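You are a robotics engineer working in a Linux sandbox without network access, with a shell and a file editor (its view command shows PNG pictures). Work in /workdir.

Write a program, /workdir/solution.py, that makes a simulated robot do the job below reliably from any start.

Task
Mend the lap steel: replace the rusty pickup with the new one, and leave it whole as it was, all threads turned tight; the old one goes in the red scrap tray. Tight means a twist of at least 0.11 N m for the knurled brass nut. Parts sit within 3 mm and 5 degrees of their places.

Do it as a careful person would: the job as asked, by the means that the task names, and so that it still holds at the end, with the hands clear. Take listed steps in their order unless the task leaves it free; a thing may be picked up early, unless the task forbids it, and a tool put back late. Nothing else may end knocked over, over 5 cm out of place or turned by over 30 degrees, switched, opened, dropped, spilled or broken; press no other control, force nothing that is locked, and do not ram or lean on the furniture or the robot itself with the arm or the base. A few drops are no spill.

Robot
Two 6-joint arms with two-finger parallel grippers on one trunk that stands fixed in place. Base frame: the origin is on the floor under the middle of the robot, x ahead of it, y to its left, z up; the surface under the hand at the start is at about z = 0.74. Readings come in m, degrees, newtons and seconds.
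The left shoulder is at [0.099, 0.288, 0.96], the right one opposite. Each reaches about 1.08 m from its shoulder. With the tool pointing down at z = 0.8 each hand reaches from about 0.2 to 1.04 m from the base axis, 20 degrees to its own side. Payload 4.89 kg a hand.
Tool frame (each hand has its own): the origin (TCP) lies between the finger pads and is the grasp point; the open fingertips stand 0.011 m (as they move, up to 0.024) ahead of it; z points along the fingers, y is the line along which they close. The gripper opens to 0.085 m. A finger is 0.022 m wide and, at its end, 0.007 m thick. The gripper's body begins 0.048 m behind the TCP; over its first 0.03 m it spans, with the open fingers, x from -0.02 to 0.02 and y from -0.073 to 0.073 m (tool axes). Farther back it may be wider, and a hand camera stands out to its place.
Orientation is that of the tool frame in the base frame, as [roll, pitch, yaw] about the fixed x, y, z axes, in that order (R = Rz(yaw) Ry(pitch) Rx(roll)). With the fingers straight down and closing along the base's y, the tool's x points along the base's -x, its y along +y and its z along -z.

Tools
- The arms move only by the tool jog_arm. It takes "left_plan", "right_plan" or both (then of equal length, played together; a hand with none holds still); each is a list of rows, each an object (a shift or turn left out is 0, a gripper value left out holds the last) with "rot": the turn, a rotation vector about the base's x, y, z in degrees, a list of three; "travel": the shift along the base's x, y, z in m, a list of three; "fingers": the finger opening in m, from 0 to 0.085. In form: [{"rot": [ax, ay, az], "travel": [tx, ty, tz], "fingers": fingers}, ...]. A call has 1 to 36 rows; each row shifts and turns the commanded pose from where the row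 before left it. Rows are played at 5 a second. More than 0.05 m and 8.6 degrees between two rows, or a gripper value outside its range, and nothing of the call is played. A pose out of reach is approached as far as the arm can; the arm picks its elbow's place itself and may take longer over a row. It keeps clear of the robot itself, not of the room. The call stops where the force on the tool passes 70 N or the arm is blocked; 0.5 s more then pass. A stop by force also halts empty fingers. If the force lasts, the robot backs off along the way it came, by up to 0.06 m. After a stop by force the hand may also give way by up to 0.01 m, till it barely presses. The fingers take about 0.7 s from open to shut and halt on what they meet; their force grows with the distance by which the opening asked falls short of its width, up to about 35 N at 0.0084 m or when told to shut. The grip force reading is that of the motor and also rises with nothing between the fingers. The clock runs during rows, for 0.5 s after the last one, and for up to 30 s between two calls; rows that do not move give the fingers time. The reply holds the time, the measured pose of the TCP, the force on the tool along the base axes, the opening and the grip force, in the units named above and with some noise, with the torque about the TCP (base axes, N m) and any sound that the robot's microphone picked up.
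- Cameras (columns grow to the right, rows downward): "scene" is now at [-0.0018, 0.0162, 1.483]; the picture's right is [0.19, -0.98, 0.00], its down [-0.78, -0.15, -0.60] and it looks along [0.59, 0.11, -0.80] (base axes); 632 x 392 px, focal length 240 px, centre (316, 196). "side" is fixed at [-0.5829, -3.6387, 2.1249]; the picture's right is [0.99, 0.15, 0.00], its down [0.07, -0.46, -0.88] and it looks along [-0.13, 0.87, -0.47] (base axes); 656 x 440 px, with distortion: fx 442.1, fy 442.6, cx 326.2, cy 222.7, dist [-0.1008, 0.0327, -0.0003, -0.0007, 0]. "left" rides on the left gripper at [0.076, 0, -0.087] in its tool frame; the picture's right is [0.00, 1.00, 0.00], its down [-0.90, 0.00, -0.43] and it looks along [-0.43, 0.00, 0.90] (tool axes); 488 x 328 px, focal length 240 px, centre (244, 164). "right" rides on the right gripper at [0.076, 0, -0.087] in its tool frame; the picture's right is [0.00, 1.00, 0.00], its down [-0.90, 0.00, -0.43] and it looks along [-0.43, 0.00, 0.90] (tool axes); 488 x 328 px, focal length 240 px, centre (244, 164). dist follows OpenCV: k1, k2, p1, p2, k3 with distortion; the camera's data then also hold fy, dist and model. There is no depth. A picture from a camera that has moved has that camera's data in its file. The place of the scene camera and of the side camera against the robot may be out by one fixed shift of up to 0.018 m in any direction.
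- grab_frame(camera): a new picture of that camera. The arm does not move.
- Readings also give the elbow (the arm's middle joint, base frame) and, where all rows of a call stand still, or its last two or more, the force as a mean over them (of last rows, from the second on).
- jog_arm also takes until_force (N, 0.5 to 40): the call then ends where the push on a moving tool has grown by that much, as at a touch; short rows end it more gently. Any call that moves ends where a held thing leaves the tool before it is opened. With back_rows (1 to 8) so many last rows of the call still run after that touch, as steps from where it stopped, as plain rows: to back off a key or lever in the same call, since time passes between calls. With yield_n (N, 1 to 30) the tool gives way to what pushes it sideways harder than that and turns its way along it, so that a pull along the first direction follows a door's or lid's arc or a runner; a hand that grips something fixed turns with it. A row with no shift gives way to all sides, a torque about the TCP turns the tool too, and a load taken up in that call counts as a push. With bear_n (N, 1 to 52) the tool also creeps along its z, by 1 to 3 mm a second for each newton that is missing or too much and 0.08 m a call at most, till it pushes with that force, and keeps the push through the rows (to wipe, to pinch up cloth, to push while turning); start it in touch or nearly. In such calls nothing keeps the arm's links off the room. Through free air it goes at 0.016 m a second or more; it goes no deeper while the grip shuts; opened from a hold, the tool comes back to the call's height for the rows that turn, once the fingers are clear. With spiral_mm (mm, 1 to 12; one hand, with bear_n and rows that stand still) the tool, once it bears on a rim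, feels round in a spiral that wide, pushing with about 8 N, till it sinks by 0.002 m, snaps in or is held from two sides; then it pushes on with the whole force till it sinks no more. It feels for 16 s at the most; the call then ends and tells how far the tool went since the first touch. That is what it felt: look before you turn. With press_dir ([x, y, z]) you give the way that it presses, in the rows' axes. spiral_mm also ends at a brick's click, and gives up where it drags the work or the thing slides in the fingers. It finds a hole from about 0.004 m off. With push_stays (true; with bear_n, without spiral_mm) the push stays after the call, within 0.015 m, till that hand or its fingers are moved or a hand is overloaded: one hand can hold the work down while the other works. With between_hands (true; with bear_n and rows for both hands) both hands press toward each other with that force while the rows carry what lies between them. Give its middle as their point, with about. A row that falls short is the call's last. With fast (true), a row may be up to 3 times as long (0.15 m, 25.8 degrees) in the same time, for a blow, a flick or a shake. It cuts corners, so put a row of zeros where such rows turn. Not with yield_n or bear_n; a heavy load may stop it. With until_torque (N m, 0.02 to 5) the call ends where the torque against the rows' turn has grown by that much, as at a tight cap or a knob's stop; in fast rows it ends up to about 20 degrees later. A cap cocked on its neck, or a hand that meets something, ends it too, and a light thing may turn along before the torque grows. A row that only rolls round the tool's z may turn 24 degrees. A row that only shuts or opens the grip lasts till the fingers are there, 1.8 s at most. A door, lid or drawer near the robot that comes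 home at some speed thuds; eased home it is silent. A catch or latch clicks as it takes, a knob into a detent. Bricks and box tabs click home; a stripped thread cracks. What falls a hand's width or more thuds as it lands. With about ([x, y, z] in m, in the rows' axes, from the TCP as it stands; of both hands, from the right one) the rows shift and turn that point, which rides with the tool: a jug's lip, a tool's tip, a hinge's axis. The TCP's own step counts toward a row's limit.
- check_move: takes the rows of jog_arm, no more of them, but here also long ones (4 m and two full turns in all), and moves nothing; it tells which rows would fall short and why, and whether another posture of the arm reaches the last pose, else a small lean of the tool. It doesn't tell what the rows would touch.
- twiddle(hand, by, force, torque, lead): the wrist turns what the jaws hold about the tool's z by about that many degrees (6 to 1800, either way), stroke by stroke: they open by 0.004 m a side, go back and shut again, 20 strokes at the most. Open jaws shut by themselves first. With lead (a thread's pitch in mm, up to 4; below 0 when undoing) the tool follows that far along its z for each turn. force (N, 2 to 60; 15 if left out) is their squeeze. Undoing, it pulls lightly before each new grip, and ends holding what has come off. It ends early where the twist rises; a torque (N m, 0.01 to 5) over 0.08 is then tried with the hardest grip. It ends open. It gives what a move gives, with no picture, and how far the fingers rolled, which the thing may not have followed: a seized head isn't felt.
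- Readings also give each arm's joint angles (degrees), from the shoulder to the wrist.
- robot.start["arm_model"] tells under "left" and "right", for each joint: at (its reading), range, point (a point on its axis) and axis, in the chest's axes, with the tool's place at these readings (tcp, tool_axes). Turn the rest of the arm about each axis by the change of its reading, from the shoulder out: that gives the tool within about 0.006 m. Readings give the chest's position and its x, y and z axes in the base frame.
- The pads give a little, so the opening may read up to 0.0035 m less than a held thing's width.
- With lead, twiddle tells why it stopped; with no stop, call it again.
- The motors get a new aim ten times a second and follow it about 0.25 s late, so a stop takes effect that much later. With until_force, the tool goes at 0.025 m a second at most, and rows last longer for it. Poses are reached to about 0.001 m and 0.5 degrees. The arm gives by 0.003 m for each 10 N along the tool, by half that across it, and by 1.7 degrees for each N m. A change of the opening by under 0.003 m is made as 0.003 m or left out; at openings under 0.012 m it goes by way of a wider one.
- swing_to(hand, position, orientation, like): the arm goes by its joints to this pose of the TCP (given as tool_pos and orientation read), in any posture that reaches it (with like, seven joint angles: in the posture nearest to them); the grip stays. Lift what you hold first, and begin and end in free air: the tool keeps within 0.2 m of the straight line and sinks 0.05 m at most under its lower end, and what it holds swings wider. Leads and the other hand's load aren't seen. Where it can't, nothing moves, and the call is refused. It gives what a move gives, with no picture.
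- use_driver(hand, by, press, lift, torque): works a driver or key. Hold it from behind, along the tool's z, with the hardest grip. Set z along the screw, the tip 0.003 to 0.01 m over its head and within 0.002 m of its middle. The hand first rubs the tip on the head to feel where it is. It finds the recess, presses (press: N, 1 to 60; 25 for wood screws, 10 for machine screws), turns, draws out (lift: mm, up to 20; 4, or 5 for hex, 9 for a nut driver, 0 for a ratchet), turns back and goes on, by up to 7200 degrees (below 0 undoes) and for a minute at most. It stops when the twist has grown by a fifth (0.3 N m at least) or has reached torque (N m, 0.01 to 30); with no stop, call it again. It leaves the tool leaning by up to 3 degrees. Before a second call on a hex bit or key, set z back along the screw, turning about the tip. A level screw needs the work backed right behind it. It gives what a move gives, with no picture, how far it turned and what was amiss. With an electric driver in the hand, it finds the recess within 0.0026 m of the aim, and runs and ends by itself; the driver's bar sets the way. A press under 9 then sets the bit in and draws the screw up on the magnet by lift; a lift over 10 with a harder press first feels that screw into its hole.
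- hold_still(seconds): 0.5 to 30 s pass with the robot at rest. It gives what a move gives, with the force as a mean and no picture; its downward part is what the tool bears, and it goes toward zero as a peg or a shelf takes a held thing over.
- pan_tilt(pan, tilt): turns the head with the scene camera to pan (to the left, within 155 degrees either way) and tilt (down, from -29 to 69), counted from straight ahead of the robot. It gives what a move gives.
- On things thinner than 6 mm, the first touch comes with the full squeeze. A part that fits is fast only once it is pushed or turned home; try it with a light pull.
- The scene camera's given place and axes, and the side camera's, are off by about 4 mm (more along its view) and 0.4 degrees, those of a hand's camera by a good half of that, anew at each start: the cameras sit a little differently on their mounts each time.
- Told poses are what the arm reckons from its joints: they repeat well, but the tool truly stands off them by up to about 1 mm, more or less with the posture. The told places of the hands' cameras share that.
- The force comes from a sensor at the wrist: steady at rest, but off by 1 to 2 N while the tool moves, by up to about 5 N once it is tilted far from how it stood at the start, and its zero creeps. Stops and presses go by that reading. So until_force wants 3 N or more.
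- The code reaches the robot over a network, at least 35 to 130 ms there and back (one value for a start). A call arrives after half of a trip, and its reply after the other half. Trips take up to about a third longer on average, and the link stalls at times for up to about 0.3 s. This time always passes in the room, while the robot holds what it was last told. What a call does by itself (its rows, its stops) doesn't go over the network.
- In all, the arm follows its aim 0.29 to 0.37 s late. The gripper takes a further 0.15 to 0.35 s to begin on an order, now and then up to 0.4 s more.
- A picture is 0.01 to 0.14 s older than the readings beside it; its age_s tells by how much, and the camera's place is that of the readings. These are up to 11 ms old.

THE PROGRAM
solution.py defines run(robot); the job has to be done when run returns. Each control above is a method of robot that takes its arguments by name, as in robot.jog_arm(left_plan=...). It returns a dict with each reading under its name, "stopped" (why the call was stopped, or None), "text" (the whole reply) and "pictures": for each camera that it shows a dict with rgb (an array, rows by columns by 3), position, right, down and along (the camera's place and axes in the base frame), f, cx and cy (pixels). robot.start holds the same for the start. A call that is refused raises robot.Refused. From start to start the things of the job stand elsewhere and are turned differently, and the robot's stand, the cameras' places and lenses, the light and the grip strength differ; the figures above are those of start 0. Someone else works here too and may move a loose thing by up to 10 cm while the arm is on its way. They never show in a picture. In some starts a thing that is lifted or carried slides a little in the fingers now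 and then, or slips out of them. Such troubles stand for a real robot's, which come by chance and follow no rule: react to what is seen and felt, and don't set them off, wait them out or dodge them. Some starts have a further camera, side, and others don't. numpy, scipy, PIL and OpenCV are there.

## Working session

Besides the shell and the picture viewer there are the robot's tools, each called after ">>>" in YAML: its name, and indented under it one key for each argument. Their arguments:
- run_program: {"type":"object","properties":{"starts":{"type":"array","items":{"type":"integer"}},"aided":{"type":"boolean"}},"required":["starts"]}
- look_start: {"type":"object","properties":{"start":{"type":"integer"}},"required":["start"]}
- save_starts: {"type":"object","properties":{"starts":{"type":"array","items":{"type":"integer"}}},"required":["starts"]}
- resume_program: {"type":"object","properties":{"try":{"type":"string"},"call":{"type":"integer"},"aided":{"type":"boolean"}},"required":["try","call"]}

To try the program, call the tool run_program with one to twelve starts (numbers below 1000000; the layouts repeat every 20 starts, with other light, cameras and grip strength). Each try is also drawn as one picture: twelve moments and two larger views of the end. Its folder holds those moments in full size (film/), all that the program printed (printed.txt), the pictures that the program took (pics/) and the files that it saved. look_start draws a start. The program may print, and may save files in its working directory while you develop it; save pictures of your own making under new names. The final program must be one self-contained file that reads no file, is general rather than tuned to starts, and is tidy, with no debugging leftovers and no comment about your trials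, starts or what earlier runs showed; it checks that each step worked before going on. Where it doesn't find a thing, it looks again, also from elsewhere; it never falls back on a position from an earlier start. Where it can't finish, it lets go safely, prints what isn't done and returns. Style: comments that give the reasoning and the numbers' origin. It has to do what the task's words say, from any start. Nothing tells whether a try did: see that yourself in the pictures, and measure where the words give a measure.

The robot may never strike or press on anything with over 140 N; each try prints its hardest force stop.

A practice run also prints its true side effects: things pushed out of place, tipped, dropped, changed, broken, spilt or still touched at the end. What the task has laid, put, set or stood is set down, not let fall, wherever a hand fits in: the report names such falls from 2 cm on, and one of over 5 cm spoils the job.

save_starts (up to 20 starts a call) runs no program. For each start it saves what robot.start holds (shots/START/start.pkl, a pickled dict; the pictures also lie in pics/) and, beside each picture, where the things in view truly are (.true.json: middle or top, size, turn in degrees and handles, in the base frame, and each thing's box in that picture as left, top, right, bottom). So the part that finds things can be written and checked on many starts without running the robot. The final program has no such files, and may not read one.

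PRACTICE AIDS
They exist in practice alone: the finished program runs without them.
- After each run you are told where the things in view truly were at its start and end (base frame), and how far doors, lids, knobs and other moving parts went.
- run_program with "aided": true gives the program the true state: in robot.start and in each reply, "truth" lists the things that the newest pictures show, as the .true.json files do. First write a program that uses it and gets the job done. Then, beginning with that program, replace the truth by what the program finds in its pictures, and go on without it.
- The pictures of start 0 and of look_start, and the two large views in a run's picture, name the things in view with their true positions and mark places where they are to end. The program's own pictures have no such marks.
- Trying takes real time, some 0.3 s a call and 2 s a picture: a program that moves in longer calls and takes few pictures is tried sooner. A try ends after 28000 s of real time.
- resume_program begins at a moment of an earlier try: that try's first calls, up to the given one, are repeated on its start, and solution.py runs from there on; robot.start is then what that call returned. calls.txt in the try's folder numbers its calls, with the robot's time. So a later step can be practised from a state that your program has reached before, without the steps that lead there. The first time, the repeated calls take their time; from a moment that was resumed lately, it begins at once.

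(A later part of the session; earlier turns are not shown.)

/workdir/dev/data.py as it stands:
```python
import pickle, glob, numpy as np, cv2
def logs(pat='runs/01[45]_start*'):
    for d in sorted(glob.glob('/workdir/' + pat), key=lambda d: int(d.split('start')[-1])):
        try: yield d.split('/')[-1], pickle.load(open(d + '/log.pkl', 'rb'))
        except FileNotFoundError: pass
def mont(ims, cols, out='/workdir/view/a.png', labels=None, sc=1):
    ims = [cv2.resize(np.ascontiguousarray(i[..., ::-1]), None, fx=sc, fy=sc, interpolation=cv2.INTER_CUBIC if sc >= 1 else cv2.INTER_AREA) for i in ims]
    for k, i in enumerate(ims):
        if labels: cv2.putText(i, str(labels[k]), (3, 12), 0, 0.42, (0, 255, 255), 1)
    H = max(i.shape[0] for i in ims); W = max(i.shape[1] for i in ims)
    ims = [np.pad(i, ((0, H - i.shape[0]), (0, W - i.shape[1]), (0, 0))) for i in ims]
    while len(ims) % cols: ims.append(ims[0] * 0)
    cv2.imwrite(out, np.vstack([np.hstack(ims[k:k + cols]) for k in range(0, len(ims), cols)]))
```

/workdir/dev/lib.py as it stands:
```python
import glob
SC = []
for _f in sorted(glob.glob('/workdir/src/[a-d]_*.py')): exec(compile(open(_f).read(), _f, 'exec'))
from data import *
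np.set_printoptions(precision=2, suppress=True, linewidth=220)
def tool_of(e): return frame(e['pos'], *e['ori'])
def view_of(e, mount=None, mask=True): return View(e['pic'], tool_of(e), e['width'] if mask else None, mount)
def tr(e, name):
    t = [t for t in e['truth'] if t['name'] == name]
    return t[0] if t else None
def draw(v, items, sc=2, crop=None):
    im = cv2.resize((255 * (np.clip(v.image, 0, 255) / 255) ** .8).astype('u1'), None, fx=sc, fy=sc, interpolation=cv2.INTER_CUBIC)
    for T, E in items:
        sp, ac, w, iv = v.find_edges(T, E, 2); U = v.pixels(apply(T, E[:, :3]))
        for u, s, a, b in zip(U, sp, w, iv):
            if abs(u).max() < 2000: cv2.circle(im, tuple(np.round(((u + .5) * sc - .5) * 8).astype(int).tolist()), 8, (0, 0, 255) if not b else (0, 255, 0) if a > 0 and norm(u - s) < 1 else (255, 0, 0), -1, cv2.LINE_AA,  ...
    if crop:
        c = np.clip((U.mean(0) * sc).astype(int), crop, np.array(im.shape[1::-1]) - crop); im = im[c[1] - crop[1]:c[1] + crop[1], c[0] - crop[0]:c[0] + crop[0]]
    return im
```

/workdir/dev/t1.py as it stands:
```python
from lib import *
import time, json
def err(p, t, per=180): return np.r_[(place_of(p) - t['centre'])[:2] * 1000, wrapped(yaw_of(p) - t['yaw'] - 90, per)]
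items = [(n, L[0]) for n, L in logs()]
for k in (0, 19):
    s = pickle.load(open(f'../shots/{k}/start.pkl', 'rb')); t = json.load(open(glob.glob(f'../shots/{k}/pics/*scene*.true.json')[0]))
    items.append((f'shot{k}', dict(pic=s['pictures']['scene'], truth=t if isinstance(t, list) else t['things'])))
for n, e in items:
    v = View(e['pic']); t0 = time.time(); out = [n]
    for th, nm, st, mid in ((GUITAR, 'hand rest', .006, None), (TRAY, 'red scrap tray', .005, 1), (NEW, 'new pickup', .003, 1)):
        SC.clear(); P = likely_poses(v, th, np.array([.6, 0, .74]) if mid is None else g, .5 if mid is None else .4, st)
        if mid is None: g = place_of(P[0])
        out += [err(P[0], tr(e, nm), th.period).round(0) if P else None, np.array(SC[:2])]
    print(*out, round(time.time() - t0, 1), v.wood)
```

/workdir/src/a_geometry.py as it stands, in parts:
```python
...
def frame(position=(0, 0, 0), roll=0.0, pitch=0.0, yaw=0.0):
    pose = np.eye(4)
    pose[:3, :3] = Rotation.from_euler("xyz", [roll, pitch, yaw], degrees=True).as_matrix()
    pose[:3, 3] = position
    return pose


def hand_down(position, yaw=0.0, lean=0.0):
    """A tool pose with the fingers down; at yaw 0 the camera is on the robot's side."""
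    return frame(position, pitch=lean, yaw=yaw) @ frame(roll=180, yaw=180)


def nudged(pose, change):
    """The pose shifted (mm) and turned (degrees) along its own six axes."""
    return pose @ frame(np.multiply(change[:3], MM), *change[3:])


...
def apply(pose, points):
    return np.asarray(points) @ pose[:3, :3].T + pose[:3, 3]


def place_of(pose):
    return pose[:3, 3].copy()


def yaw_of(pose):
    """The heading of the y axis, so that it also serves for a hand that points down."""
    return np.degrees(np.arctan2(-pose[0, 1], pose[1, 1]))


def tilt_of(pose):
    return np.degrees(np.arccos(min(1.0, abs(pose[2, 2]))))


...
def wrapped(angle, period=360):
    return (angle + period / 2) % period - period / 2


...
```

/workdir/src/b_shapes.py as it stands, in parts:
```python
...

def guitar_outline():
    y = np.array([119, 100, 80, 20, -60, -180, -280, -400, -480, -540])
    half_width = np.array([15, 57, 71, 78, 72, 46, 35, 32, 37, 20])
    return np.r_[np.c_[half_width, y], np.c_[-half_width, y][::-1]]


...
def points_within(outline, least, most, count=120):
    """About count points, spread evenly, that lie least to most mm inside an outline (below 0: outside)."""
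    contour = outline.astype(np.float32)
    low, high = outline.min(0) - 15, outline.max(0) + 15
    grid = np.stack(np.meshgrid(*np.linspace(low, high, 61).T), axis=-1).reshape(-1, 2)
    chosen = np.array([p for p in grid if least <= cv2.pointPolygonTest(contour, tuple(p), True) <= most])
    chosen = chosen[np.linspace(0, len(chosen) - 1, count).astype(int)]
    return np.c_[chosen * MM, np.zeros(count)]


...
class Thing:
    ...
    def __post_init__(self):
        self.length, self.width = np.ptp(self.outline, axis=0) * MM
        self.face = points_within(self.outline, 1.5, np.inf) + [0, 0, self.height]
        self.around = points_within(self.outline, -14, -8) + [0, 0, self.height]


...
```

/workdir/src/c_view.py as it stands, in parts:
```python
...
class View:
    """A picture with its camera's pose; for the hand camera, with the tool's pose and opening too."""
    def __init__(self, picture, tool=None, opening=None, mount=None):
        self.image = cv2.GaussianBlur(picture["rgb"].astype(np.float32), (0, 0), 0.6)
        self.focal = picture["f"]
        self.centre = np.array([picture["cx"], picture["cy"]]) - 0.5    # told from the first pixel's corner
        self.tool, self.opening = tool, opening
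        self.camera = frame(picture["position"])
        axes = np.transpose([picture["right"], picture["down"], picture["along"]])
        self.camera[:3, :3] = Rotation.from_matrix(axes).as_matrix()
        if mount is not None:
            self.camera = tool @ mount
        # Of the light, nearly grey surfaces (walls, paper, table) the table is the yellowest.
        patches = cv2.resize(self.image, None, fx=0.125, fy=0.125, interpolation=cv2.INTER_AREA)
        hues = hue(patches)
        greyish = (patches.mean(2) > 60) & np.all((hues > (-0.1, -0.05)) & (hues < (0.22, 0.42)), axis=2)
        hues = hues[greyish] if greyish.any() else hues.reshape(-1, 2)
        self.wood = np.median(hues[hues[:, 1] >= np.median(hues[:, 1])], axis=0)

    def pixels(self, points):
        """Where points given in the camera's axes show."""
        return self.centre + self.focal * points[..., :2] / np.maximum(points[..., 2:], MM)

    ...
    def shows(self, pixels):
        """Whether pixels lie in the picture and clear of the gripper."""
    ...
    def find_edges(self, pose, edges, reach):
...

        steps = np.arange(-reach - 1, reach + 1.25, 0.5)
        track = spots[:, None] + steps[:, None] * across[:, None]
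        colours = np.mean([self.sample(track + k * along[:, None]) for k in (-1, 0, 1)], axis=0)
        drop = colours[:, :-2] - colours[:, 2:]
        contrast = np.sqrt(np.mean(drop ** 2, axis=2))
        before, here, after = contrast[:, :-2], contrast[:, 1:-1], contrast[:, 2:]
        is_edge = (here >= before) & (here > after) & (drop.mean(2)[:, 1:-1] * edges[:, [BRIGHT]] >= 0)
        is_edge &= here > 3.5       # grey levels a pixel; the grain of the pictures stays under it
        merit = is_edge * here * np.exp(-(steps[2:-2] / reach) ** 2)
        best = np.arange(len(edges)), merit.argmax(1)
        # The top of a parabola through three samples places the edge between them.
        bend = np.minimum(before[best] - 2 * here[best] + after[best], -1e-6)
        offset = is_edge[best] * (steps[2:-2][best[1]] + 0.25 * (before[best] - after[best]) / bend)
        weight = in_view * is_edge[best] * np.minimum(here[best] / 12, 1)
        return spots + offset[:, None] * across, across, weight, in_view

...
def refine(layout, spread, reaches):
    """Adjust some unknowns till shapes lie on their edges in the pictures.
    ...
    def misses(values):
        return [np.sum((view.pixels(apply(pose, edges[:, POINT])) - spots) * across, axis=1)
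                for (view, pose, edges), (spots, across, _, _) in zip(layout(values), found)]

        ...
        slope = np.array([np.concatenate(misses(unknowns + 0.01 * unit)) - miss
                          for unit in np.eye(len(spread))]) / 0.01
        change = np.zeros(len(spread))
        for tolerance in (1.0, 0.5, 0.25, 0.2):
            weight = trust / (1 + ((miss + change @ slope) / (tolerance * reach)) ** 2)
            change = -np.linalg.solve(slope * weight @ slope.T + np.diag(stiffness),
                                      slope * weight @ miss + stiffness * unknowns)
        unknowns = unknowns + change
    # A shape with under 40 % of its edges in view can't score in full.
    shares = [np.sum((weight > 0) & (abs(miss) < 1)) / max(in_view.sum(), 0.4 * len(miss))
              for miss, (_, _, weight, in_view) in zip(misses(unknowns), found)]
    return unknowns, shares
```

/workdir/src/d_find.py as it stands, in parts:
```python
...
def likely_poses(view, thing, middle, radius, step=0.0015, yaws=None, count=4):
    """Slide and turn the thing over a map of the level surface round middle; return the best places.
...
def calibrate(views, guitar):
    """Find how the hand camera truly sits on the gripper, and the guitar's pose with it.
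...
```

```bash
cd /workdir/src && python - <<'E'
p='b_shapes.py'; s=open(p).read()
s=s.replace('''def guitar_outline():
''','''def guitar_outline():
    """The blue top: round the body, and from the head in and round the black fretboard."""
''')
s=s.replace('''    return np.r_[np.c_[half_width, y], np.c_[-half_width, y][::-1]]
''','''    half = np.r_[np.c_[half_width, y], [(0, -540), (0, -430), (27, -430), (27, -75)]]
    return np.r_[half, half[::-1] * [-1, 1]]
''')
s=s.replace('''        self.around = points_within(self.outline, -14, -8) + [0, 0, self.height]
''','''        gap = 0.7 * self.height / MM    # seen at a slant, its sides show about this far out
        self.around = points_within(self.outline, -gap - 8, -gap) + [0, 0, self.height]
''')
s=s.replace("outline.min(0) - 15, outline.max(0) + 15","outline.min(0) + least, outline.max(0) - least")
open(p,'w').write(s)
p='c_view.py'; s=open(p).read()
s=s.replace("hues[:, 1] >= np.median(hues[:, 1])","hues[:, 1] >= np.percentile(hues[:, 1], 70)")
open(p,'w').write(s)
E
cd ../dev; python t1.py | cut -c1-150
```

```text
014_start1 [  1. -14.  -3.] [0.94 0.86] [ -4. -14. -90.] [1.58 1.21] [ -5. -14.  -1.] [1.43 1.06] 1.0 [0.15 0.3 ]
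014_start2 [-1. 10. -3.] [0.91 0.85] [ -6.  10. -90.] [1.62 1.34] [-4. 13. -2.] [1.43 1.05] 0.9 [0.05 0.18]
014_start3 [  3. -20.  -3.] [0.91 0.83] [ -2. -20. -90.] [1.61 1.34] [ -2. -18.  -1.] [1.44 1.1 ] 0.9 [0.13 0.23]
014_start4 [ 15. -10.   0.] [0.9  0.83] [ 15. -10. -90.] [1.63 1.35] [17. -6.  4.] [1.4  1.08] 1.0 [0.06 0.25]
014_start5 [  7. -14.  -3.] [0.91 0.85] [  2. -14. -90.] [1.62 1.39] [  1. -14.  -1.] [1.39 1.09] 0.9 [0.07 0.2 ]
014_start6 [ 3. -2. -3.] [0.9  0.82] [-0.  5. 87.] [1.56 1.28] [4. 4. 0.] [1.42 1.1 ] 0.9 [0.09 0.26]
015_start7 [-21. -26.   0.] [0.89 0.81] [ -6. -21. -90.] [1.55 1.24] [ -2. -16.   1.] [1.45 1.09] 1.0 [0.04 0.23]
015_start8 [25. 22.  0.] [0.95 0.81] [ 20.  27. -87.] [1.61 1.11] [21. 20.  2.] [1.49 1.11] 1.0 [0.04 0.19]
015_start9 [ 23. -14.  -3.] [0.91 0.83] [ 18. -14. -90.] [1.63 1.23] [20. -8.  2.] [1.49 1.13] 0.9 [0.07 0.2 ]
015_start10 [ 1. -8. -3.] [0.94 0.82] [ -5.   0. -89.] [1.67 1.31] [-5. -1. -3.] [1.36 1.08] 0.9 [0.08 0.2 ]
015_start11 [25.  4. -3.] [0.93 0.85] [ 20.   9. -90.] [1.61 1.09] [22. 11. -1.] [1.46 1.12] 1.0 [0.08 0.22]
015_start12 [-5. -8. -3.] [0.92 0.84] [-10.  -8. -90.] [1.61 1.32] [-10.  -8.   0.] [1.47 1.07] 1.0 [0.02 0.19]
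015_start13 [  7. -18.  -3.] [0.92 0.83] [  2. -13. -90.] [1.58 1.35] [ -1. -14.   2.] [1.47 1.04] 0.9 [0.07 0.19]
015_start14 [-5. -2. -3.] [0.95 0.84] [-10.  -2. -90.] [1.64 1.33] [-11.   2.  -2.] [1.45 1.06] 1.0 [0.11 0.24]
015_start15 [19. -2. -3.] [0.92 0.83] [  9.  -7. -84.] [1.58 1.12] [13. -3.  1.] [1.43 1.08] 1.1 [0.1  0.26]
015_start16 [  1. -14.  -3.] [0.92 0.85] [ -4. -14. -90.] [1.6 1.3] [ -3. -13.   0.] [1.39 1.15] 1.0 [0.11 0.25]
015_start17 [ 7. -8.  0.] [0.94 0.86] [ 7. -3. 87.] [1.63 1.34] [ 7. -3.  1.] [1.54 1.1 ] 1.0 [0.11 0.24]
015_start18 [15.  4. -3.] [0.9  0.81] [15. -1. 87.] [1.59 1.42] [14.  5. -1.] [1.4  1.07] 1.0 [0.09 0.25]
shot0 [-11.  -2.  -3.] [0.93 0.84] [-16.  -2. -90.] [1.63 1.37] [-15.   0.  -3.] [1.47 1.07] 1.0 [0.11 0.27]
shot19 [-11.  -4.  -3.] [0.96 0.82] [-11.   1. -90.] [1.62 1.31] [-17.  -1.  -1.] [1.39 1.08] 0.9 [0.07 0.2 ]
```

```bash
cd /workdir/dev && cat > t2.py <<'E'
from lib import *
import time
_, CAL = pickle.load(open('ba2.pkl', 'rb'))
OUT_ = {}
def dif(a, b): d = inv(b) @ a; return np.r_[d[:3, 3] * 1000, Rotation.from_matrix(d[:3, :3]).as_rotvec(degrees=True)]
for n, L in logs():
    g0 = likely_poses(View(L[0]['pic']), GUITAR, np.array([.6, 0, .74]), .5, .006)[0]
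    v = view_of(L[1]); SC.clear(); t0 = time.time()
    P = likely_poses(v, GUITAR, place_of(g0), .06, .002, yaw_of(g0) + np.arange(-10, 11, 2))
    F = [fit(v, GUITAR, p, (5, 5, 4, .3, .3, 3)) for p in P]; g1, q = max(F, key=lambda r: r[1])
    m, g, s = calibrate([view_of(L[k]) for k in (1, 2, 3, 4, 5)], frame(place_of(g1), yaw=yaw_of(g1)))
    m2, g2, s2 = calibrate([view_of(L[k]) for k in (1, 2, 3, 5)], frame(place_of(g1), yaw=yaw_of(g1)))
    OUT_[n] = m2, g2
    print(n, np.array(SC[:2]), np.array([f[1] for f in F]), dif(g1, CAL[n][1])[[0, 1, 2, 5]], round(s, 2), dif(g, CAL[n][1])[:3], dif(g2, CAL[n][1])[:3], dif(m2, CAL[n][0]), round(time.time() - t0, 1))
pickle.dump(OUT_, open('cal.pkl', 'wb'))
E
python t2.py
```

```text
014_start1 [1.02 0.84] [1.   0.52 0.48 0.64] [-3.41 -0.32  1.69  0.08] 0.96 [-0.01  0.01 -0.01] [-0.01  0.    0.08] [ 0.03 -0.03  0.   -0.02 -0.01  0.  ] 0.4
014_start2 [1.02 0.91] [0.99 0.62 0.42 0.5 ] [-2.57  2.11  0.81  0.15] 0.98 [ 0.    0.01 -0.01] [-0.01  0.05 -0.06] [-0.18  0.01  0.03  0.01  0.06 -0.07] 0.4
014_start3 [1.02 0.85] [0.99 0.62 0.42 0.59] [ 1.94 -1.13  1.39  0.06] 0.97 [-0.    0.01 -0.02] [0.01 0.01 0.19] [-0.   -0.05 -0.03 -0.02 -0.   -0.  ] 0.5
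014_start4 [1.12 0.87] [0.97 0.43 0.54 0.46] [ 2.26  1.75 -0.01  0.07] 0.96 [0.01 0.01 0.03] [-0.    0.   -0.29] [-0.12  0.04  0.05  0.02  0.04 -0.03] 0.5
014_start5 [1.01 0.86] [0.98 0.98 0.41 0.42] [-1.5  -2.92  1.36 -0.13] 0.97 [ 0.01  0.02 -0.01] [0.02 0.01 0.01] [-0.08 -0.02  0.01 -0.01  0.03 -0.02] 0.4
014_start6 [1.01 0.91] [0.97 0.97 0.43 0.45] [-2.57  1.84  2.01 -0.11] 0.97 [-0.    0.01 -0.01] [-0.03 -0.03 -0.08] [ 0.03 -0.01  0.05  0.   -0.01  0.01] 0.4
015_start7 [1.08 0.85] [0.95 0.42 0.56 0.61] [2.19 1.09 1.55 0.16] 0.96 [ 0.    0.01 -0.02] [-0.01  0.01 -0.09] [-0.05 -0.    0.04  0.01  0.02 -0.02] 0.4
015_start8 [1.08 0.87] [0.97 0.52 0.44 0.57] [ 0.05 -0.96  4.24  0.11] 0.97 [ 0.01  0.01 -0.03] [-0.01 -0.01  0.05] [-0.03 -0.03  0.02 -0.01  0.01 -0.01] 0.5
015_start9 [1.01 0.86] [0.93 0.55 0.32 0.5 ] [ 1.99  1.54  2.08 -0.14] 0.95 [-0.01  0.03 -0.01] [-0.02 -0.07  0.09] [ 0.12 -0.03 -0.01 -0.02 -0.04  0.05] 0.4
015_start10 [1.  0.9] [0.96 0.56 0.41 0.35] [ 0.49 -1.17  3.14  0.13] 0.96 [ 0.01  0.01 -0.01] [-0.01 -0.02 -0.05] [ 0.04 -0.    0.04  0.   -0.02  0.01] 0.4
015_start11 [1.01 0.85] [0.99 0.43 0.59 0.62] [1.18 1.67 2.54 0.01] 0.97 [-0.    0.01 -0.01] [-0.    0.   -0.07] [-0.07 -0.01  0.02  0.    0.02 -0.03] 0.5
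015_start12 [1.03 0.88] [0.95 0.6  0.31 0.41] [ 1.3  -0.57 -0.95 -0.09] 0.96 [ 0.    0.01 -0.02] [ 0.01 -0.02 -0.05] [ 0.03 -0.01 -0.   -0.   -0.01  0.01] 0.4
015_start13 [1.03 0.86] [0.97 0.64 0.45 0.6 ] [ 0.8   0.89 -1.78  0.1 ] 0.95 [ 0.    0.01 -0.01] [0.   0.01 0.08] [-0.01 -0.04 -0.02 -0.02  0.   -0.01] 0.4
015_start14 [1.03 0.89] [0.95 0.56 0.36 0.55] [-1.41 -2.63  3.38  0.23] 0.96 [ 0.    0.01 -0.02] [-0.02 -0.   -0.12] [ 0.02  0.01  0.05  0.01 -0.    0.01] 0.4
015_start15 [1.04 0.85] [0.99 0.48 0.64 0.64] [ 2.66  2.66 -4.06 -0.18] 0.97 [-0.01  0.01  0.  ] [-0.01 -0.05  0.17] [ 0.14 -0.08 -0.01 -0.04 -0.04  0.04] 0.5
015_start16 [1.02 0.85] [0.96 0.96 0.42 0.56] [ 0.24 -2.46 -0.24 -0.1 ] 0.96 [ 0.01  0.   -0.03] [-0.    0.02 -0.  ] [-0.03 -0.03  0.02 -0.01  0.01 -0.01] 0.4
015_start17 [1.13 0.88] [0.97 0.43 0.63 0.58] [-0.31 -0.38 -2.78 -0.1 ] 0.97 [ 0.    0.01 -0.01] [-0.03 -0.03 -0.07] [ 0.11 -0.02  0.04 -0.01 -0.03  0.04] 0.4
015_start18 [1.04 0.89] [0.97 0.65 0.48 0.42] [ 1.15 -2.46 -0.75  0.05] 0.97 [-0.    0.01 -0.02] [0.01 0.03 0.09] [ 0.02 -0.03 -0.02 -0.01 -0.01  0.  ] 0.5
```

```bash
cd /workdir/dev && cat > t3.py <<'E'
from lib import *
_, CAL = pickle.load(open('ba2.pkl', 'rb'))
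TH = {'knurled brass nut': NUT, 'hand rest': REST, 'new pickup': NEW, 'rusty pickup': OLD}
R = {k: [] for k in TH}; FP = {k: [] for k in TH}; G = {}; ims = []; lab = []
for n, L in logs():
    mount, g, d = CAL[n]
    for e in L:
        if e['tag'] == 'scene': continue
        v = view_of(e, mount); t = tr(e, 'lap steel guitar')
        if t and norm(e['pos'][:2] - place_of(g)[:2]) < .07:
            p, q = fit(v, GUITAR, nudged(g, (1, -1, 0, 0, 0, .3)), (3, 3, .5, .1, .1, 1))
            G.setdefault(e['tag'], []).append(np.r_[(place_of(p) - place_of(g)) * 1000, yaw_of(p) - yaw_of(g), q])
        if not e['tag'].startswith(('above', 'after')) and e is not L[1]: continue
        for name, th in TH.items():
            t = tr(e, name)
            SC.clear(); P = likely_poses(v, th, np.r_[e['pos'][:2] - [.03, 0], g[2, 3]], .2, .002)
            F = [fit(v, th, p) for p in P]
            on = t is not None and t['centre'][2] < .76
            if on:
                tp = frame(np.r_[t['centre'][:2], .74] + d, yaw=t['yaw'] + 90); vis = v.shows(v.pixels(apply(inv(v.camera) @ tp, th.face))).mean()
            hit = [(q, np.r_[(place_of(p) - place_of(tp))[:2] * 1000, wrapped(yaw_of(p) - yaw_of(tp), 180) * (th is not NUT)]) for p, q in F if on and norm(place_of(p) - place_of(tp)) < .004]
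            bad = [(q, p) for p, q in F if not on or norm(place_of(p) - place_of(tp)) >= .004]
            bq = max([h[0] for h in hit], default=0)
            if on and vis > .95 and abs(tp[1, 3] - e['pos'][1]) < .2: R[name].append(np.r_[max(hit, key=lambda h: h[0])] if hit else np.zeros(4))
            for q, p in bad:
                if q > bq:
                    FP[name].append(q)
                    if q > .62: ims.append(draw(v, [(inv(v.camera) @ p, th.edges)], 1, (90, 90))); lab.append(f'{name[:5]} {q:.2f} {n[9:]}')
for k in TH: a = np.array(R[k]); print(k, len(a), 'share', np.sort(a[:, 0])[:8], np.median(a[:, 0]), 'err', a[:, 1:].std(0), abs(a[:, 1:]).max(0), 'FP', np.sort(FP[k])[-6:])
for k, a in G.items(): a = np.array(a); print(f'{k:28s}', np.median(a, 0), a.std(0), a[:, 4].min().round(2))
print(len(ims)); i = np.linspace(0, len(ims) - 1, min(40, len(ims))).astype(int); mont([ims[k] for k in i], 10, labels=[lab[k] for k in i])
E
time python t3.py
```

```text
knurled brass nut 73 share [0.89 0.92 0.92 0.92 0.92 0.94 0.94 0.94] 0.9848484848484849 err [0.33 0.37 0.  ] [0.96 0.95 0.  ] FP [0.55 0.55 0.58 0.58 0.62 0.63]
hand rest 38 share [0.95 0.95 0.96 0.96 0.97 0.97 0.97 0.98] 0.9913793103448276 err [0.32 0.35 0.24] [0.72 0.99 0.6 ] FP [0.57 0.59 0.61 0.63 0.7  0.77]
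new pickup 28 share [0.79 0.82 0.86 0.87 0.88 0.9  0.91 0.91] 0.935 err [0.32 0.31 0.29] [0.69 0.83 0.58] FP [0.56 0.56 0.62 0.63 0.74 0.78]
rusty pickup 20 share [0.   0.   0.72 0.8  0.86 0.87 0.88 0.89] 0.905 err [0.47 0.28 0.24] [1.87 0.59 0.52] FP [0.76 0.76 0.77 0.79 0.88 1.  ]
calib                        [ 0.01  0.01 -0.01 -0.    0.97] [0.12 0.1  0.15 0.04 0.02] 0.91
near knurled brass nut       [-0.37  0.04 -0.05  0.05  0.71] [0.21 0.16 0.11 0.1  0.04] 0.62
off knurled brass nut        [-0.58 -0.05 -0.15  0.03  0.93] [0.15 0.09 0.16 0.04 0.03] 0.89
raised knurled brass nut     [-0.61 -0.04 -0.15  0.03  0.93] [0.2  0.16 0.18 0.04 0.02] 0.89
lifted knurled brass nut     [-0.58 -0.02 -0.1   0.04  0.92] [0.17 0.14 0.17 0.04 0.02] 0.89
above hand rest              [-0.38 -0.    0.03  0.04  0.95] [0.16 0.12 0.13 0.05 0.01] 0.93
near hand rest               [-0.36 -0.07 -0.08  0.07  0.96] [0.15 0.14 0.14 0.03 0.02] 0.93
gripped hand rest            [-0.42 -0.07 -0.08  0.05  0.97] [0.14 0.13 0.13 0.03 0.01] 0.95
raised hand rest             [-0.41 -0.01  0.01  0.05  0.96] [0.17 0.13 0.1  0.03 0.01] 0.94
lifted hand rest             [-0.36 -0.   -0.03  0.09  0.95] [0.18 0.14 0.16 0.04 0.02] 0.9
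above rusty pickup           [-0.42 -0.   -0.07  0.04  0.95] [0.23 0.23 0.14 0.06 0.02] 0.93
near rusty pickup            [-0.35 -0.06 -0.05  0.05  0.97] [0.17 0.13 0.11 0.04 0.02] 0.93
gripped rusty pickup         [-0.35 -0.07 -0.09  0.06  0.98] [0.13 0.12 0.13 0.04 0.01] 0.96
raised rusty pickup          [-0.39 -0.04 -0.09  0.05  0.98] [0.13 0.1  0.08 0.04 0.01] 0.95
lifted rusty pickup          [-0.39 -0.02  0.03  0.06  0.96] [0.19 0.1  0.19 0.04 0.02] 0.92
carried new pickup           [-0.4   0.01 -0.02  0.08  0.96] [0.21 0.13 0.12 0.06 0.01] 0.93
over new pickup              [-0.36 -0.11 -0.02  0.06  0.98] [0.15 0.12 0.12 0.03 0.01] 0.95
down new pickup              [-0.35  0.01 -0.08  0.05  0.97] [0.26 0.29 0.13 0.04 0.01] 0.96
left new pickup              [-0.47 -0.02 -0.07  0.07  0.97] [0.18 0.34 0.17 0.05 0.02] 0.94
after new pickup             [-0.42 -0.02 -0.07  0.08  0.96] [0.21 0.33 0.14 0.06 0.01] 0.94
carried hand rest            [-0.39  0.01  0.08  0.1   0.95] [0.22 0.32 0.18 0.04 0.02] 0.93
over hand rest               [-0.37  0.02 -0.05  0.06  0.97] [0.23 0.3  0.12 0.05 0.02] 0.93
down hand rest               [-0.45 -0.01 -0.06  0.08  0.97] [0.78 0.33 0.13 0.12 0.01] 0.94
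left hand rest               [-0.46  0.05 -0.02  0.08  0.97] [0.77 0.36 0.14 0.13 0.01] 0.93
after hand rest              [-0.48  0.07 -0.03  0.09  0.96] [0.83 0.33 0.17 0.13 0.01] 0.92
carried knurled brass nut    [-0.78  0.01 -0.1   0.09  0.78] [0.82 0.35 0.1  0.17 0.03] 0.72
over knurled brass nut       [-0.75  0.04 -0.16  0.06  0.54] [0.82 0.34 0.08 0.14 0.04] 0.48
down knurled brass nut       [-0.53 -0.16 -0.17 -0.07  0.4 ] [0.69 0.39 0.1  0.14 0.03] 0.35
run down knurled brass nut   [-0.76  0.12 -0.07  0.08  0.23] [0.8  0.52 0.12 0.22 0.36] 0.06
end                          [-0.73  0.23  0.01  0.06  0.97] [0.71 0.43 0.13 0.14 0.01] 0.94
lost rusty pickup            [-0.68  0.04  0.09  0.08  0.95] [0. 0. 0. 0. 0.] 0.95
15
real	2m49.579s
user	2m47.931s
sys	0m0.537s
```

View /workdir/view/a.png

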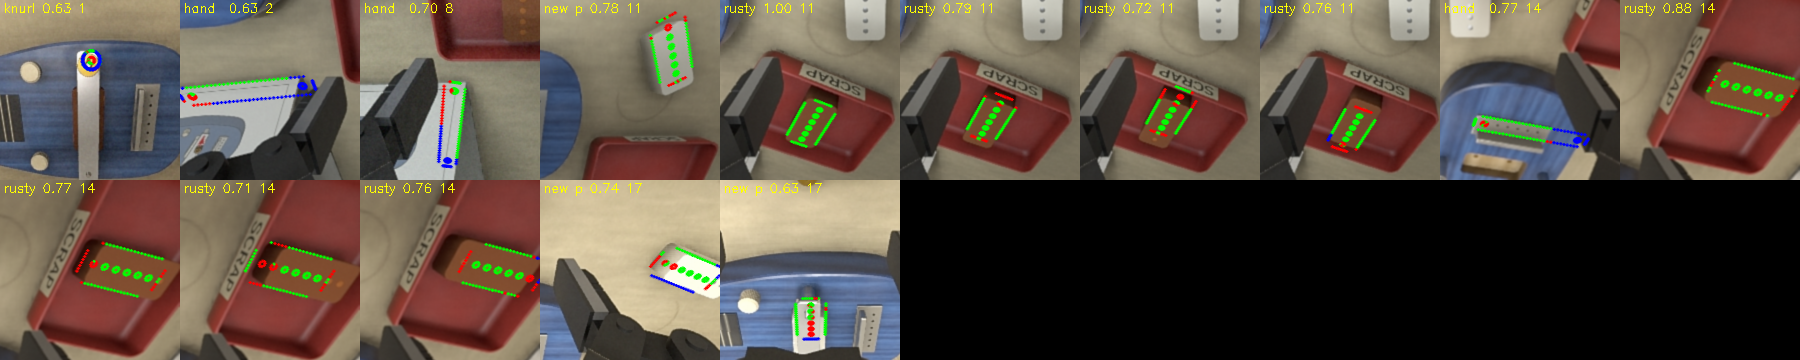

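```bash
cd /workdir/src && python - <<'E'
p='c_view.py'; s=open(p).read()
s=s.replace('''    # A shape with under 40 % of its edges in view can't score in full.
    shares = [np.sum((weight > 0) & (abs(miss) < 1)) / max(in_view.sum(), 0.4 * len(miss))
              for miss, (_, _, weight, in_view) in zip(misses(unknowns), found)]
''','''    shares = []
    for (_, _, edges), miss, (_, _, weight, in_view) in zip(layout(unknowns), misses(unknowns), found):
        # Half a shape is easily mimicked, so at least 80 % of what could show has to be answered for.
        could_show = len(edges) - np.count_nonzero(edges[:, FACING]) / 2
        shares.append(np.sum((weight > 0) & (abs(miss) < 1)) / max(in_view.sum(), 0.8 * could_show))
''')
open(p,'w').write(s)
E
cd ../dev; cat > t4.py <<'E'
from lib import *
_, CAL = pickle.load(open('ba2.pkl', 'rb'))
TH = {'knurled brass nut': (NUT, .005), 'hand rest': (REST, .005), 'new pickup': (NEW, .011), 'rusty pickup': (OLD, .011)}
R = {}; ims = []; lab = []
for n, L in logs():
    mount, g, d = CAL[n]
    for e in L:
        w, _, name = e['tag'].partition(' ')
        if w not in ('gripped', 'off', 'raised', 'lifted', 'carried', 'over', 'down') or e['width'] < .01: continue
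        th, h = TH[name]; v = view_of(e, mount); t = tr(e, name)
        if t is None: continue
        if w in ('gripped', 'off'): grip = inv(hand_down((0, 0, th.hold)))
        p, q = max((fit(v, th, nudged(v.tool @ grip, (0, 0, -s)), GRIPPED) for s in (0, 3, 6)), key=lambda r: r[1])
        grip = inv(v.tool) @ p
        er = np.r_[p[:3, :3].T @ (apply(p, (0, 0, h)) - t['centre'] - d) * 1000, tilt_of(p) - t['tilt'], wrapped(yaw_of(p) - t['yaw'] - 90, 180) * (th is not NUT), q]
        R.setdefault((name, w), []).append(er)
        if abs(er[:3]).max() > 1.7 or q < .7: print(n, e['tag'], er, t['tilt']); ims.append(draw(v, [(inv(v.camera) @ p, th.edges)], 1.5, (70, 190))); lab.append(f'{w} {q:.2f} {n[9:]}')
for k in sorted(R): a = np.array(R[k]); print(f'{str(k):36s}', a.mean(0), a.std(0)[:5], a[:, 5].min().round(2))
if ims: mont(ims[:26], 13, labels=lab)
E
python t4.py | tail -60
```

```text
015_start8 carried hand rest [ 1.41  0.95 -2.23  0.83  0.4   0.78] 1
015_start8 over hand rest [ 0.83  0.92 -1.75  0.44  0.46  0.74] 1
015_start8 lifted hand rest [ 1.61  0.15 -2.21  1.59  0.32  0.83] 0
015_start8 down hand rest [ 0.96 -0.2  -2.46  1.34  0.59  0.78] 0
015_start9 carried hand rest [ 0.88  0.39 -1.96  1.27  0.07  0.84] 1
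015_start9 down hand rest [ 0.08  0.1  -1.81  1.26  0.04  0.68] 0
015_start10 carried rusty pickup [ 0.69  0.21 -0.09  0.1  -0.16  0.65] 0
015_start10 over rusty pickup [ 0.77 -0.06 -0.72 -0.83 -0.19  0.65] 1
015_start10 down rusty pickup [-0.25  0.2  -0.31  0.47 -0.27  0.65] 0
015_start10 gripped new pickup [-0.16  0.27 -0.07  0.19  0.34  0.61] 0
015_start10 raised new pickup [-0.07  0.4   0.44  0.17  0.49  0.61] 0
015_start10 lifted new pickup [ 0.92  0.1  -0.52  0.53  0.55  0.62] 0
015_start10 over new pickup [ 0.25 -0.    0.19  0.34 -0.16  0.68] 0
015_start10 lifted hand rest [ 0.72 -0.11 -2.13  1.75  0.01  0.77] 0
015_start10 down hand rest [-0.04 -0.22  0.52 -0.47  0.39  0.69] 1
015_start12 carried hand rest [ 0.75  0.56 -2.47  1.72  0.06  0.82] 0
015_start12 over hand rest [ 0.49  0.42 -2.3   1.83  0.11  0.79] 0
015_start12 down hand rest [ 0.46  0.37 -2.28  1.82  0.11  0.79] 0
015_start12 gripped hand rest [ 0.47  0.12 -2.09  1.44 -0.21  0.82] 0
015_start12 raised hand rest [ 0.66  0.02 -2.44  2.06 -0.09  0.78] 0
015_start12 lifted hand rest [ 0.58  0.19 -2.3   1.95 -0.12  0.8 ] 0
015_start14 carried hand rest [ 0.65 -0.02 -1.76  1.65 -0.48  0.79] 0
015_start14 lifted new pickup [ 0.32  0.52 -0.97  0.97 -0.06  0.61] 0
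015_start14 lifted hand rest [ 0.94  0.12 -2.05  1.85  0.41  0.83] 0
015_start15 carried hand rest [ 0.59  0.43 -2.19  1.92  0.11  0.73] 0
015_start15 lifted hand rest [ 1.02  0.62 -1.99  1.89  0.05  0.79] 0
015_start16 gripped hand rest [-0.13  0.07  1.86  1.23 -0.14  0.73] 0
015_start16 lifted hand rest [ 1.13 -0.4  -2.3   1.68  0.04  0.81] 0
015_start16 gripped knurled brass nut [ 1.54  0.34 -1.76  2.83  0.    0.91] 0
015_start17 carried hand rest [ 0.27  0.1  -2.96  0.5   0.06  0.79] 1
015_start17 over hand rest [ 0.14  0.09 -1.98  0.31  0.1   0.77] 1
015_start17 down hand rest [ 0.45  0.3  -1.98  0.53  0.15  0.78] 1
015_start17 lifted hand rest [ 0.63  0.49 -1.98  1.68  0.08  0.79] 0
015_start18 carried hand rest [ 0.43 -0.01 -2.12  1.84  0.02  0.79] 0
015_start18 lifted hand rest [ 0.5  -0.02 -1.8   1.53 -0.09  0.83] 0
('hand rest', 'carried')             [ 0.38  0.26 -1.08  0.73  0.01  0.79] [0.39 0.33 1.18 0.62 0.24] 0.7
('hand rest', 'down')                [ 0.3   0.09 -0.97  0.51  0.01  0.78] [0.37 0.33 0.93 0.56 0.29] 0.68
('hand rest', 'gripped')             [-0.06  0.28 -0.16  0.14  0.01  0.8 ] [0.34 0.36 0.71 0.62 0.18] 0.72
('hand rest', 'lifted')              [ 0.51  0.15 -1.1   0.68  0.02  0.81] [0.43 0.32 1.07 1.1  0.16] 0.74
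('hand rest', 'over')                [ 0.3   0.2  -1.07  0.6   0.03  0.79] [0.42 0.36 0.89 0.51 0.28] 0.72
('hand rest', 'raised')              [ 0.32  0.24 -0.44  0.25  0.01  0.81] [0.43 0.32 0.93 0.88 0.16] 0.7
('knurled brass nut', 'carried')     [0.02 0.07 0.18 1.81 0.   0.88] [0.45 0.32 0.7  1.25 0.  ] 0.8
('knurled brass nut', 'down')        [-0.43  0.1   0.23  3.16  0.    0.89] [0.61 0.31 0.69 1.17 0.  ] 0.81
('knurled brass nut', 'gripped')     [ 0.08  0.12 -0.52  1.82  0.    0.87] [0.52 0.33 0.47 1.08 0.  ] 0.78
('knurled brass nut', 'lifted')      [0.11 0.14 0.04 1.67 0.   0.88] [0.52 0.32 0.6  1.42 0.  ] 0.81
('knurled brass nut', 'off')         [-0.28 -0.01  0.36  0.11  0.    0.8 ] [0.36 0.22 0.25 1.31 0.  ] 0.74
('knurled brass nut', 'over')        [-0.08  0.23  0.14  2.14  0.    0.89] [0.52 0.34 0.64 1.24 0.  ] 0.81
('knurled brass nut', 'raised')      [ 0.12  0.07 -0.14  1.63  0.    0.89] [0.39 0.35 0.47 1.47 0.  ] 0.8
('new pickup', 'carried')            [ 0.06  0.08 -0.12  0.15  0.12  0.84] [0.42 0.34 0.3  0.18 0.24] 0.75
('new pickup', 'down')               [0.25 0.2  0.06 0.11 0.01 0.84] [0.28 0.35 0.3  0.26 0.25] 0.76
('new pickup', 'gripped')            [ 0.17  0.16 -0.11  0.23  0.14  0.78] [0.35 0.27 0.22 0.09 0.14] 0.61
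('new pickup', 'lifted')             [ 0.4   0.07 -0.43  0.34  0.19  0.77] [0.39 0.31 0.44 0.2  0.18] 0.61
('new pickup', 'over')               [ 0.13  0.07 -0.05  0.25  0.01  0.83] [0.35 0.25 0.4  0.14 0.23] 0.68
('new pickup', 'raised')             [ 0.18  0.08 -0.09  0.21  0.19  0.77] [0.3  0.32 0.43 0.11 0.16] 0.61
('rusty pickup', 'carried')          [ 0.12 -0.12 -0.13  0.18  0.16  0.84] [0.38 0.31 0.38 0.3  0.29] 0.65
('rusty pickup', 'down')             [ 0.25  0.   -0.38  0.41  0.08  0.86] [0.36 0.28 0.24 0.19 0.28] 0.65
('rusty pickup', 'gripped')          [-0.04  0.12 -0.2   0.28  0.08  0.88] [0.26 0.34 0.24 0.12 0.17] 0.88
('rusty pickup', 'lifted')           [ 0.45  0.09 -0.46  0.28  0.07  0.85] [0.38 0.33 0.31 0.11 0.14] 0.76
('rusty pickup', 'over')             [ 0.32 -0.01 -0.19  0.15  0.12  0.86] [0.38 0.26 0.52 0.4  0.3 ] 0.65
('rusty pickup', 'raised')           [ 0.27  0.16 -0.2   0.28  0.08  0.88] [0.49 0.34 0.23 0.13 0.16] 0.81
```

```bash
cd /workdir/dev; sed -i 's/is_edge &= here > 3.5 /is_edge \&= here > FLOOR[0] /' ../src/c_view.py; sed -i 's/^SC = \[\]/SC = []; FLOOR = [3.5]/' lib.py; cat > t5.py <<'E'
from lib import *
_, CAL = pickle.load(open('ba2.pkl', 'rb'))
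TH = {'knurled brass nut': (NUT, .005), 'hand rest': (REST, .005), 'new pickup': (NEW, .011), 'rusty pickup': (OLD, .011)}
R = {}; Q = {}; rng = np.random.default_rng(0)
for n, L in logs():
    mount, g, d = CAL[n]
    for e in L:
        w, _, name = e['tag'].partition(' ')
        if name not in TH or tr(e, name) is None: continue
        th, h = TH[name]; v = view_of(e, mount); t = tr(e, name)
        tp = frame(np.array(t['centre']) - [0, 0, h] + d, yaw=t['yaw'] + 90)
        for fl in (1.5, 2, 2.5, 3.5):
            FLOOR[0] = fl
            if w in ('near', 'above', 'gripped', 'after'):
                q = fit(v, th, tp, (2, 2, 1, .05, .05, 2))[1]
                z = frame(np.r_[e['pos'][:2] + [-.06, .06], .74], yaw=rng.uniform(0, 180))
                f = refine(lambda x: [(v, inv(v.camera) @ nudged(z, x), th.edges)], LYING, (6, 4, 3, 2, 2))[1][0]
                Q.setdefault((name, fl), []).append((q, f))
        FLOOR[0] = 2.5
        if w not in ('gripped', 'off', 'carried', 'over', 'down') or e['width'] < .01: continue
        if w in ('gripped', 'off'): grip = inv(hand_down((0, 0, th.hold)))
        p, q = max((fit(v, th, nudged(v.tool @ grip, (0, 0, -s)), (1, .5, 4, .02, .02, .5)) for s in (0, 3, 6)), key=lambda r: r[1])
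        p2, q2 = max((fit(v, th, nudged(p, (0, 0, 0, 0, s)), (1, .5, 4, .02, 3, .5)) for s in (-6, 0, 6)), key=lambda r: r[1])
        grip = inv(v.tool) @ p
        er = np.r_[p[:3, :3].T @ (apply(p, (0, 0, h)) - t['centre'] - d) * 1000, wrapped(yaw_of(p) - t['yaw'] - 90, 180) * (th is not NUT), q, q2 - q, tilt_of(p2), t['tilt']]
        R.setdefault((name, w), []).append(er)
for k in sorted(R): a = np.array(R[k]); print(f'{str(k):36s}', a.mean(0)[:5], a.std(0)[:4], a[:, 4].min().round(2), a[:, 5:].max(0))
for k in sorted(Q): a = np.array(Q[k]); print(k, np.percentile(a[:, 0], [0, 2, 10, 50]), np.percentile(a[:, 1], [50, 90, 100]))
E
python t5.py | tail -60
```

```text
('hand rest', 'carried')             [ 0.21  0.26 -0.02  0.01  0.76] [0.33 0.33 0.47 0.24] 0.61 [0.14 2.39 1.  ]
('hand rest', 'down')                [ 0.16  0.12 -0.18 -0.02  0.79] [0.31 0.31 0.37 0.29] 0.68 [0.08 2.15 1.  ]
('hand rest', 'gripped')             [-0.06  0.29 -0.24  0.    0.8 ] [0.28 0.35 0.3  0.18] 0.72 [0.03 3.11 1.  ]
('hand rest', 'over')                [ 0.1   0.24 -0.06 -0.01  0.78] [0.39 0.35 0.38 0.27] 0.69 [0.11 2.01 1.  ]
('knurled brass nut', 'carried')     [0.14 0.07 0.01 0.   0.84] [0.44 0.32 0.7  0.  ] 0.76 [0.11 3.81 2.  ]
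('knurled brass nut', 'down')        [-0.22  0.09 -0.08  0.    0.84] [0.57 0.31 0.7  0.  ] 0.74 [0.15 5.07 2.  ]
('knurled brass nut', 'gripped')     [ 0.06  0.11 -0.56  0.    0.85] [0.52 0.33 0.5  0.  ] 0.8 [0.09 4.19 1.  ]
('knurled brass nut', 'off')         [-0.28 -0.02  0.33  0.    0.8 ] [0.41 0.23 0.3  0.  ] 0.72 [0.09 5.14 4.  ]
('knurled brass nut', 'over')        [ 0.21  0.25 -0.29  0.    0.85] [0.53 0.34 0.71 0.  ] 0.74 [0.13 4.06 2.  ]
('new pickup', 'carried')            [ 0.02  0.08 -0.07  0.11  0.85] [0.34 0.33 0.32 0.24] 0.81 [0.01 0.51 1.  ]
('new pickup', 'down')               [0.06 0.2  0.28 0.   0.85] [0.25 0.35 0.32 0.25] 0.8 [0.01 0.7  1.  ]
('new pickup', 'gripped')            [-0.01  0.16  0.1   0.14  0.79] [0.29 0.27 0.23 0.14] 0.66 [0.03 0.53 0.  ]
('new pickup', 'over')               [-0.04  0.06  0.15  0.    0.84] [0.32 0.25 0.36 0.23] 0.79 [0.01 0.81 1.  ]
('rusty pickup', 'carried')          [ 0.18 -0.11 -0.21  0.16  0.87] [0.48 0.31 0.38 0.28] 0.8 [0.03 0.46 1.  ]
('rusty pickup', 'down')             [-0.06 -0.01  0.01  0.1   0.88] [0.4  0.28 0.3  0.29] 0.81 [0.01 0.73 0.  ]
('rusty pickup', 'gripped')          [-0.08  0.12 -0.15  0.08  0.88] [0.28 0.34 0.26 0.17] 0.88 [0.01 0.47 0.  ]
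('rusty pickup', 'over')             [ 0.11 -0.01  0.08  0.14  0.87] [0.4  0.26 0.57 0.29] 0.81 [0.01 0.69 1.  ]
('hand rest', 1.5) [0.48 0.73 0.8  0.94] [0.29 0.47 0.55]
('hand rest', 2) [0.48 0.73 0.8  0.94] [0.19 0.34 0.44]
('hand rest', 2.5) [0.48 0.73 0.8  0.94] [0.15 0.27 0.35]
('hand rest', 3.5) [0.48 0.73 0.79 0.93] [0.1  0.19 0.25]
('knurled brass nut', 1.5) [0.74 0.79 0.83 0.95] [0.14 0.42 0.52]
('knurled brass nut', 2) [0.74 0.79 0.83 0.95] [0.05 0.29 0.54]
('knurled brass nut', 2.5) [0.71 0.79 0.83 0.95] [0.   0.12 0.48]
('knurled brass nut', 3.5) [0.68 0.79 0.83 0.94] [0.   0.03 0.29]
('new pickup', 1.5) [0.66 0.69 0.81 0.92] [0.16 0.35 0.53]
('new pickup', 2) [0.66 0.69 0.8  0.92] [0.06 0.22 0.36]
('new pickup', 2.5) [0.66 0.69 0.8  0.92] [0.03 0.15 0.23]
('new pickup', 3.5) [0.61 0.67 0.79 0.92] [0.   0.08 0.17]
('rusty pickup', 1.5) [0.88 0.88 0.88 1.  ] [0.23 0.38 0.45]
('rusty pickup', 2) [0.88 0.88 0.88 1.  ] [0.14 0.28 0.38]
('rusty pickup', 2.5) [0.88 0.88 0.88 1.  ] [0.1 0.2 0.3]
('rusty pickup', 3.5) [0.85 0.88 0.88 1.  ] [0.06 0.11 0.19]
```

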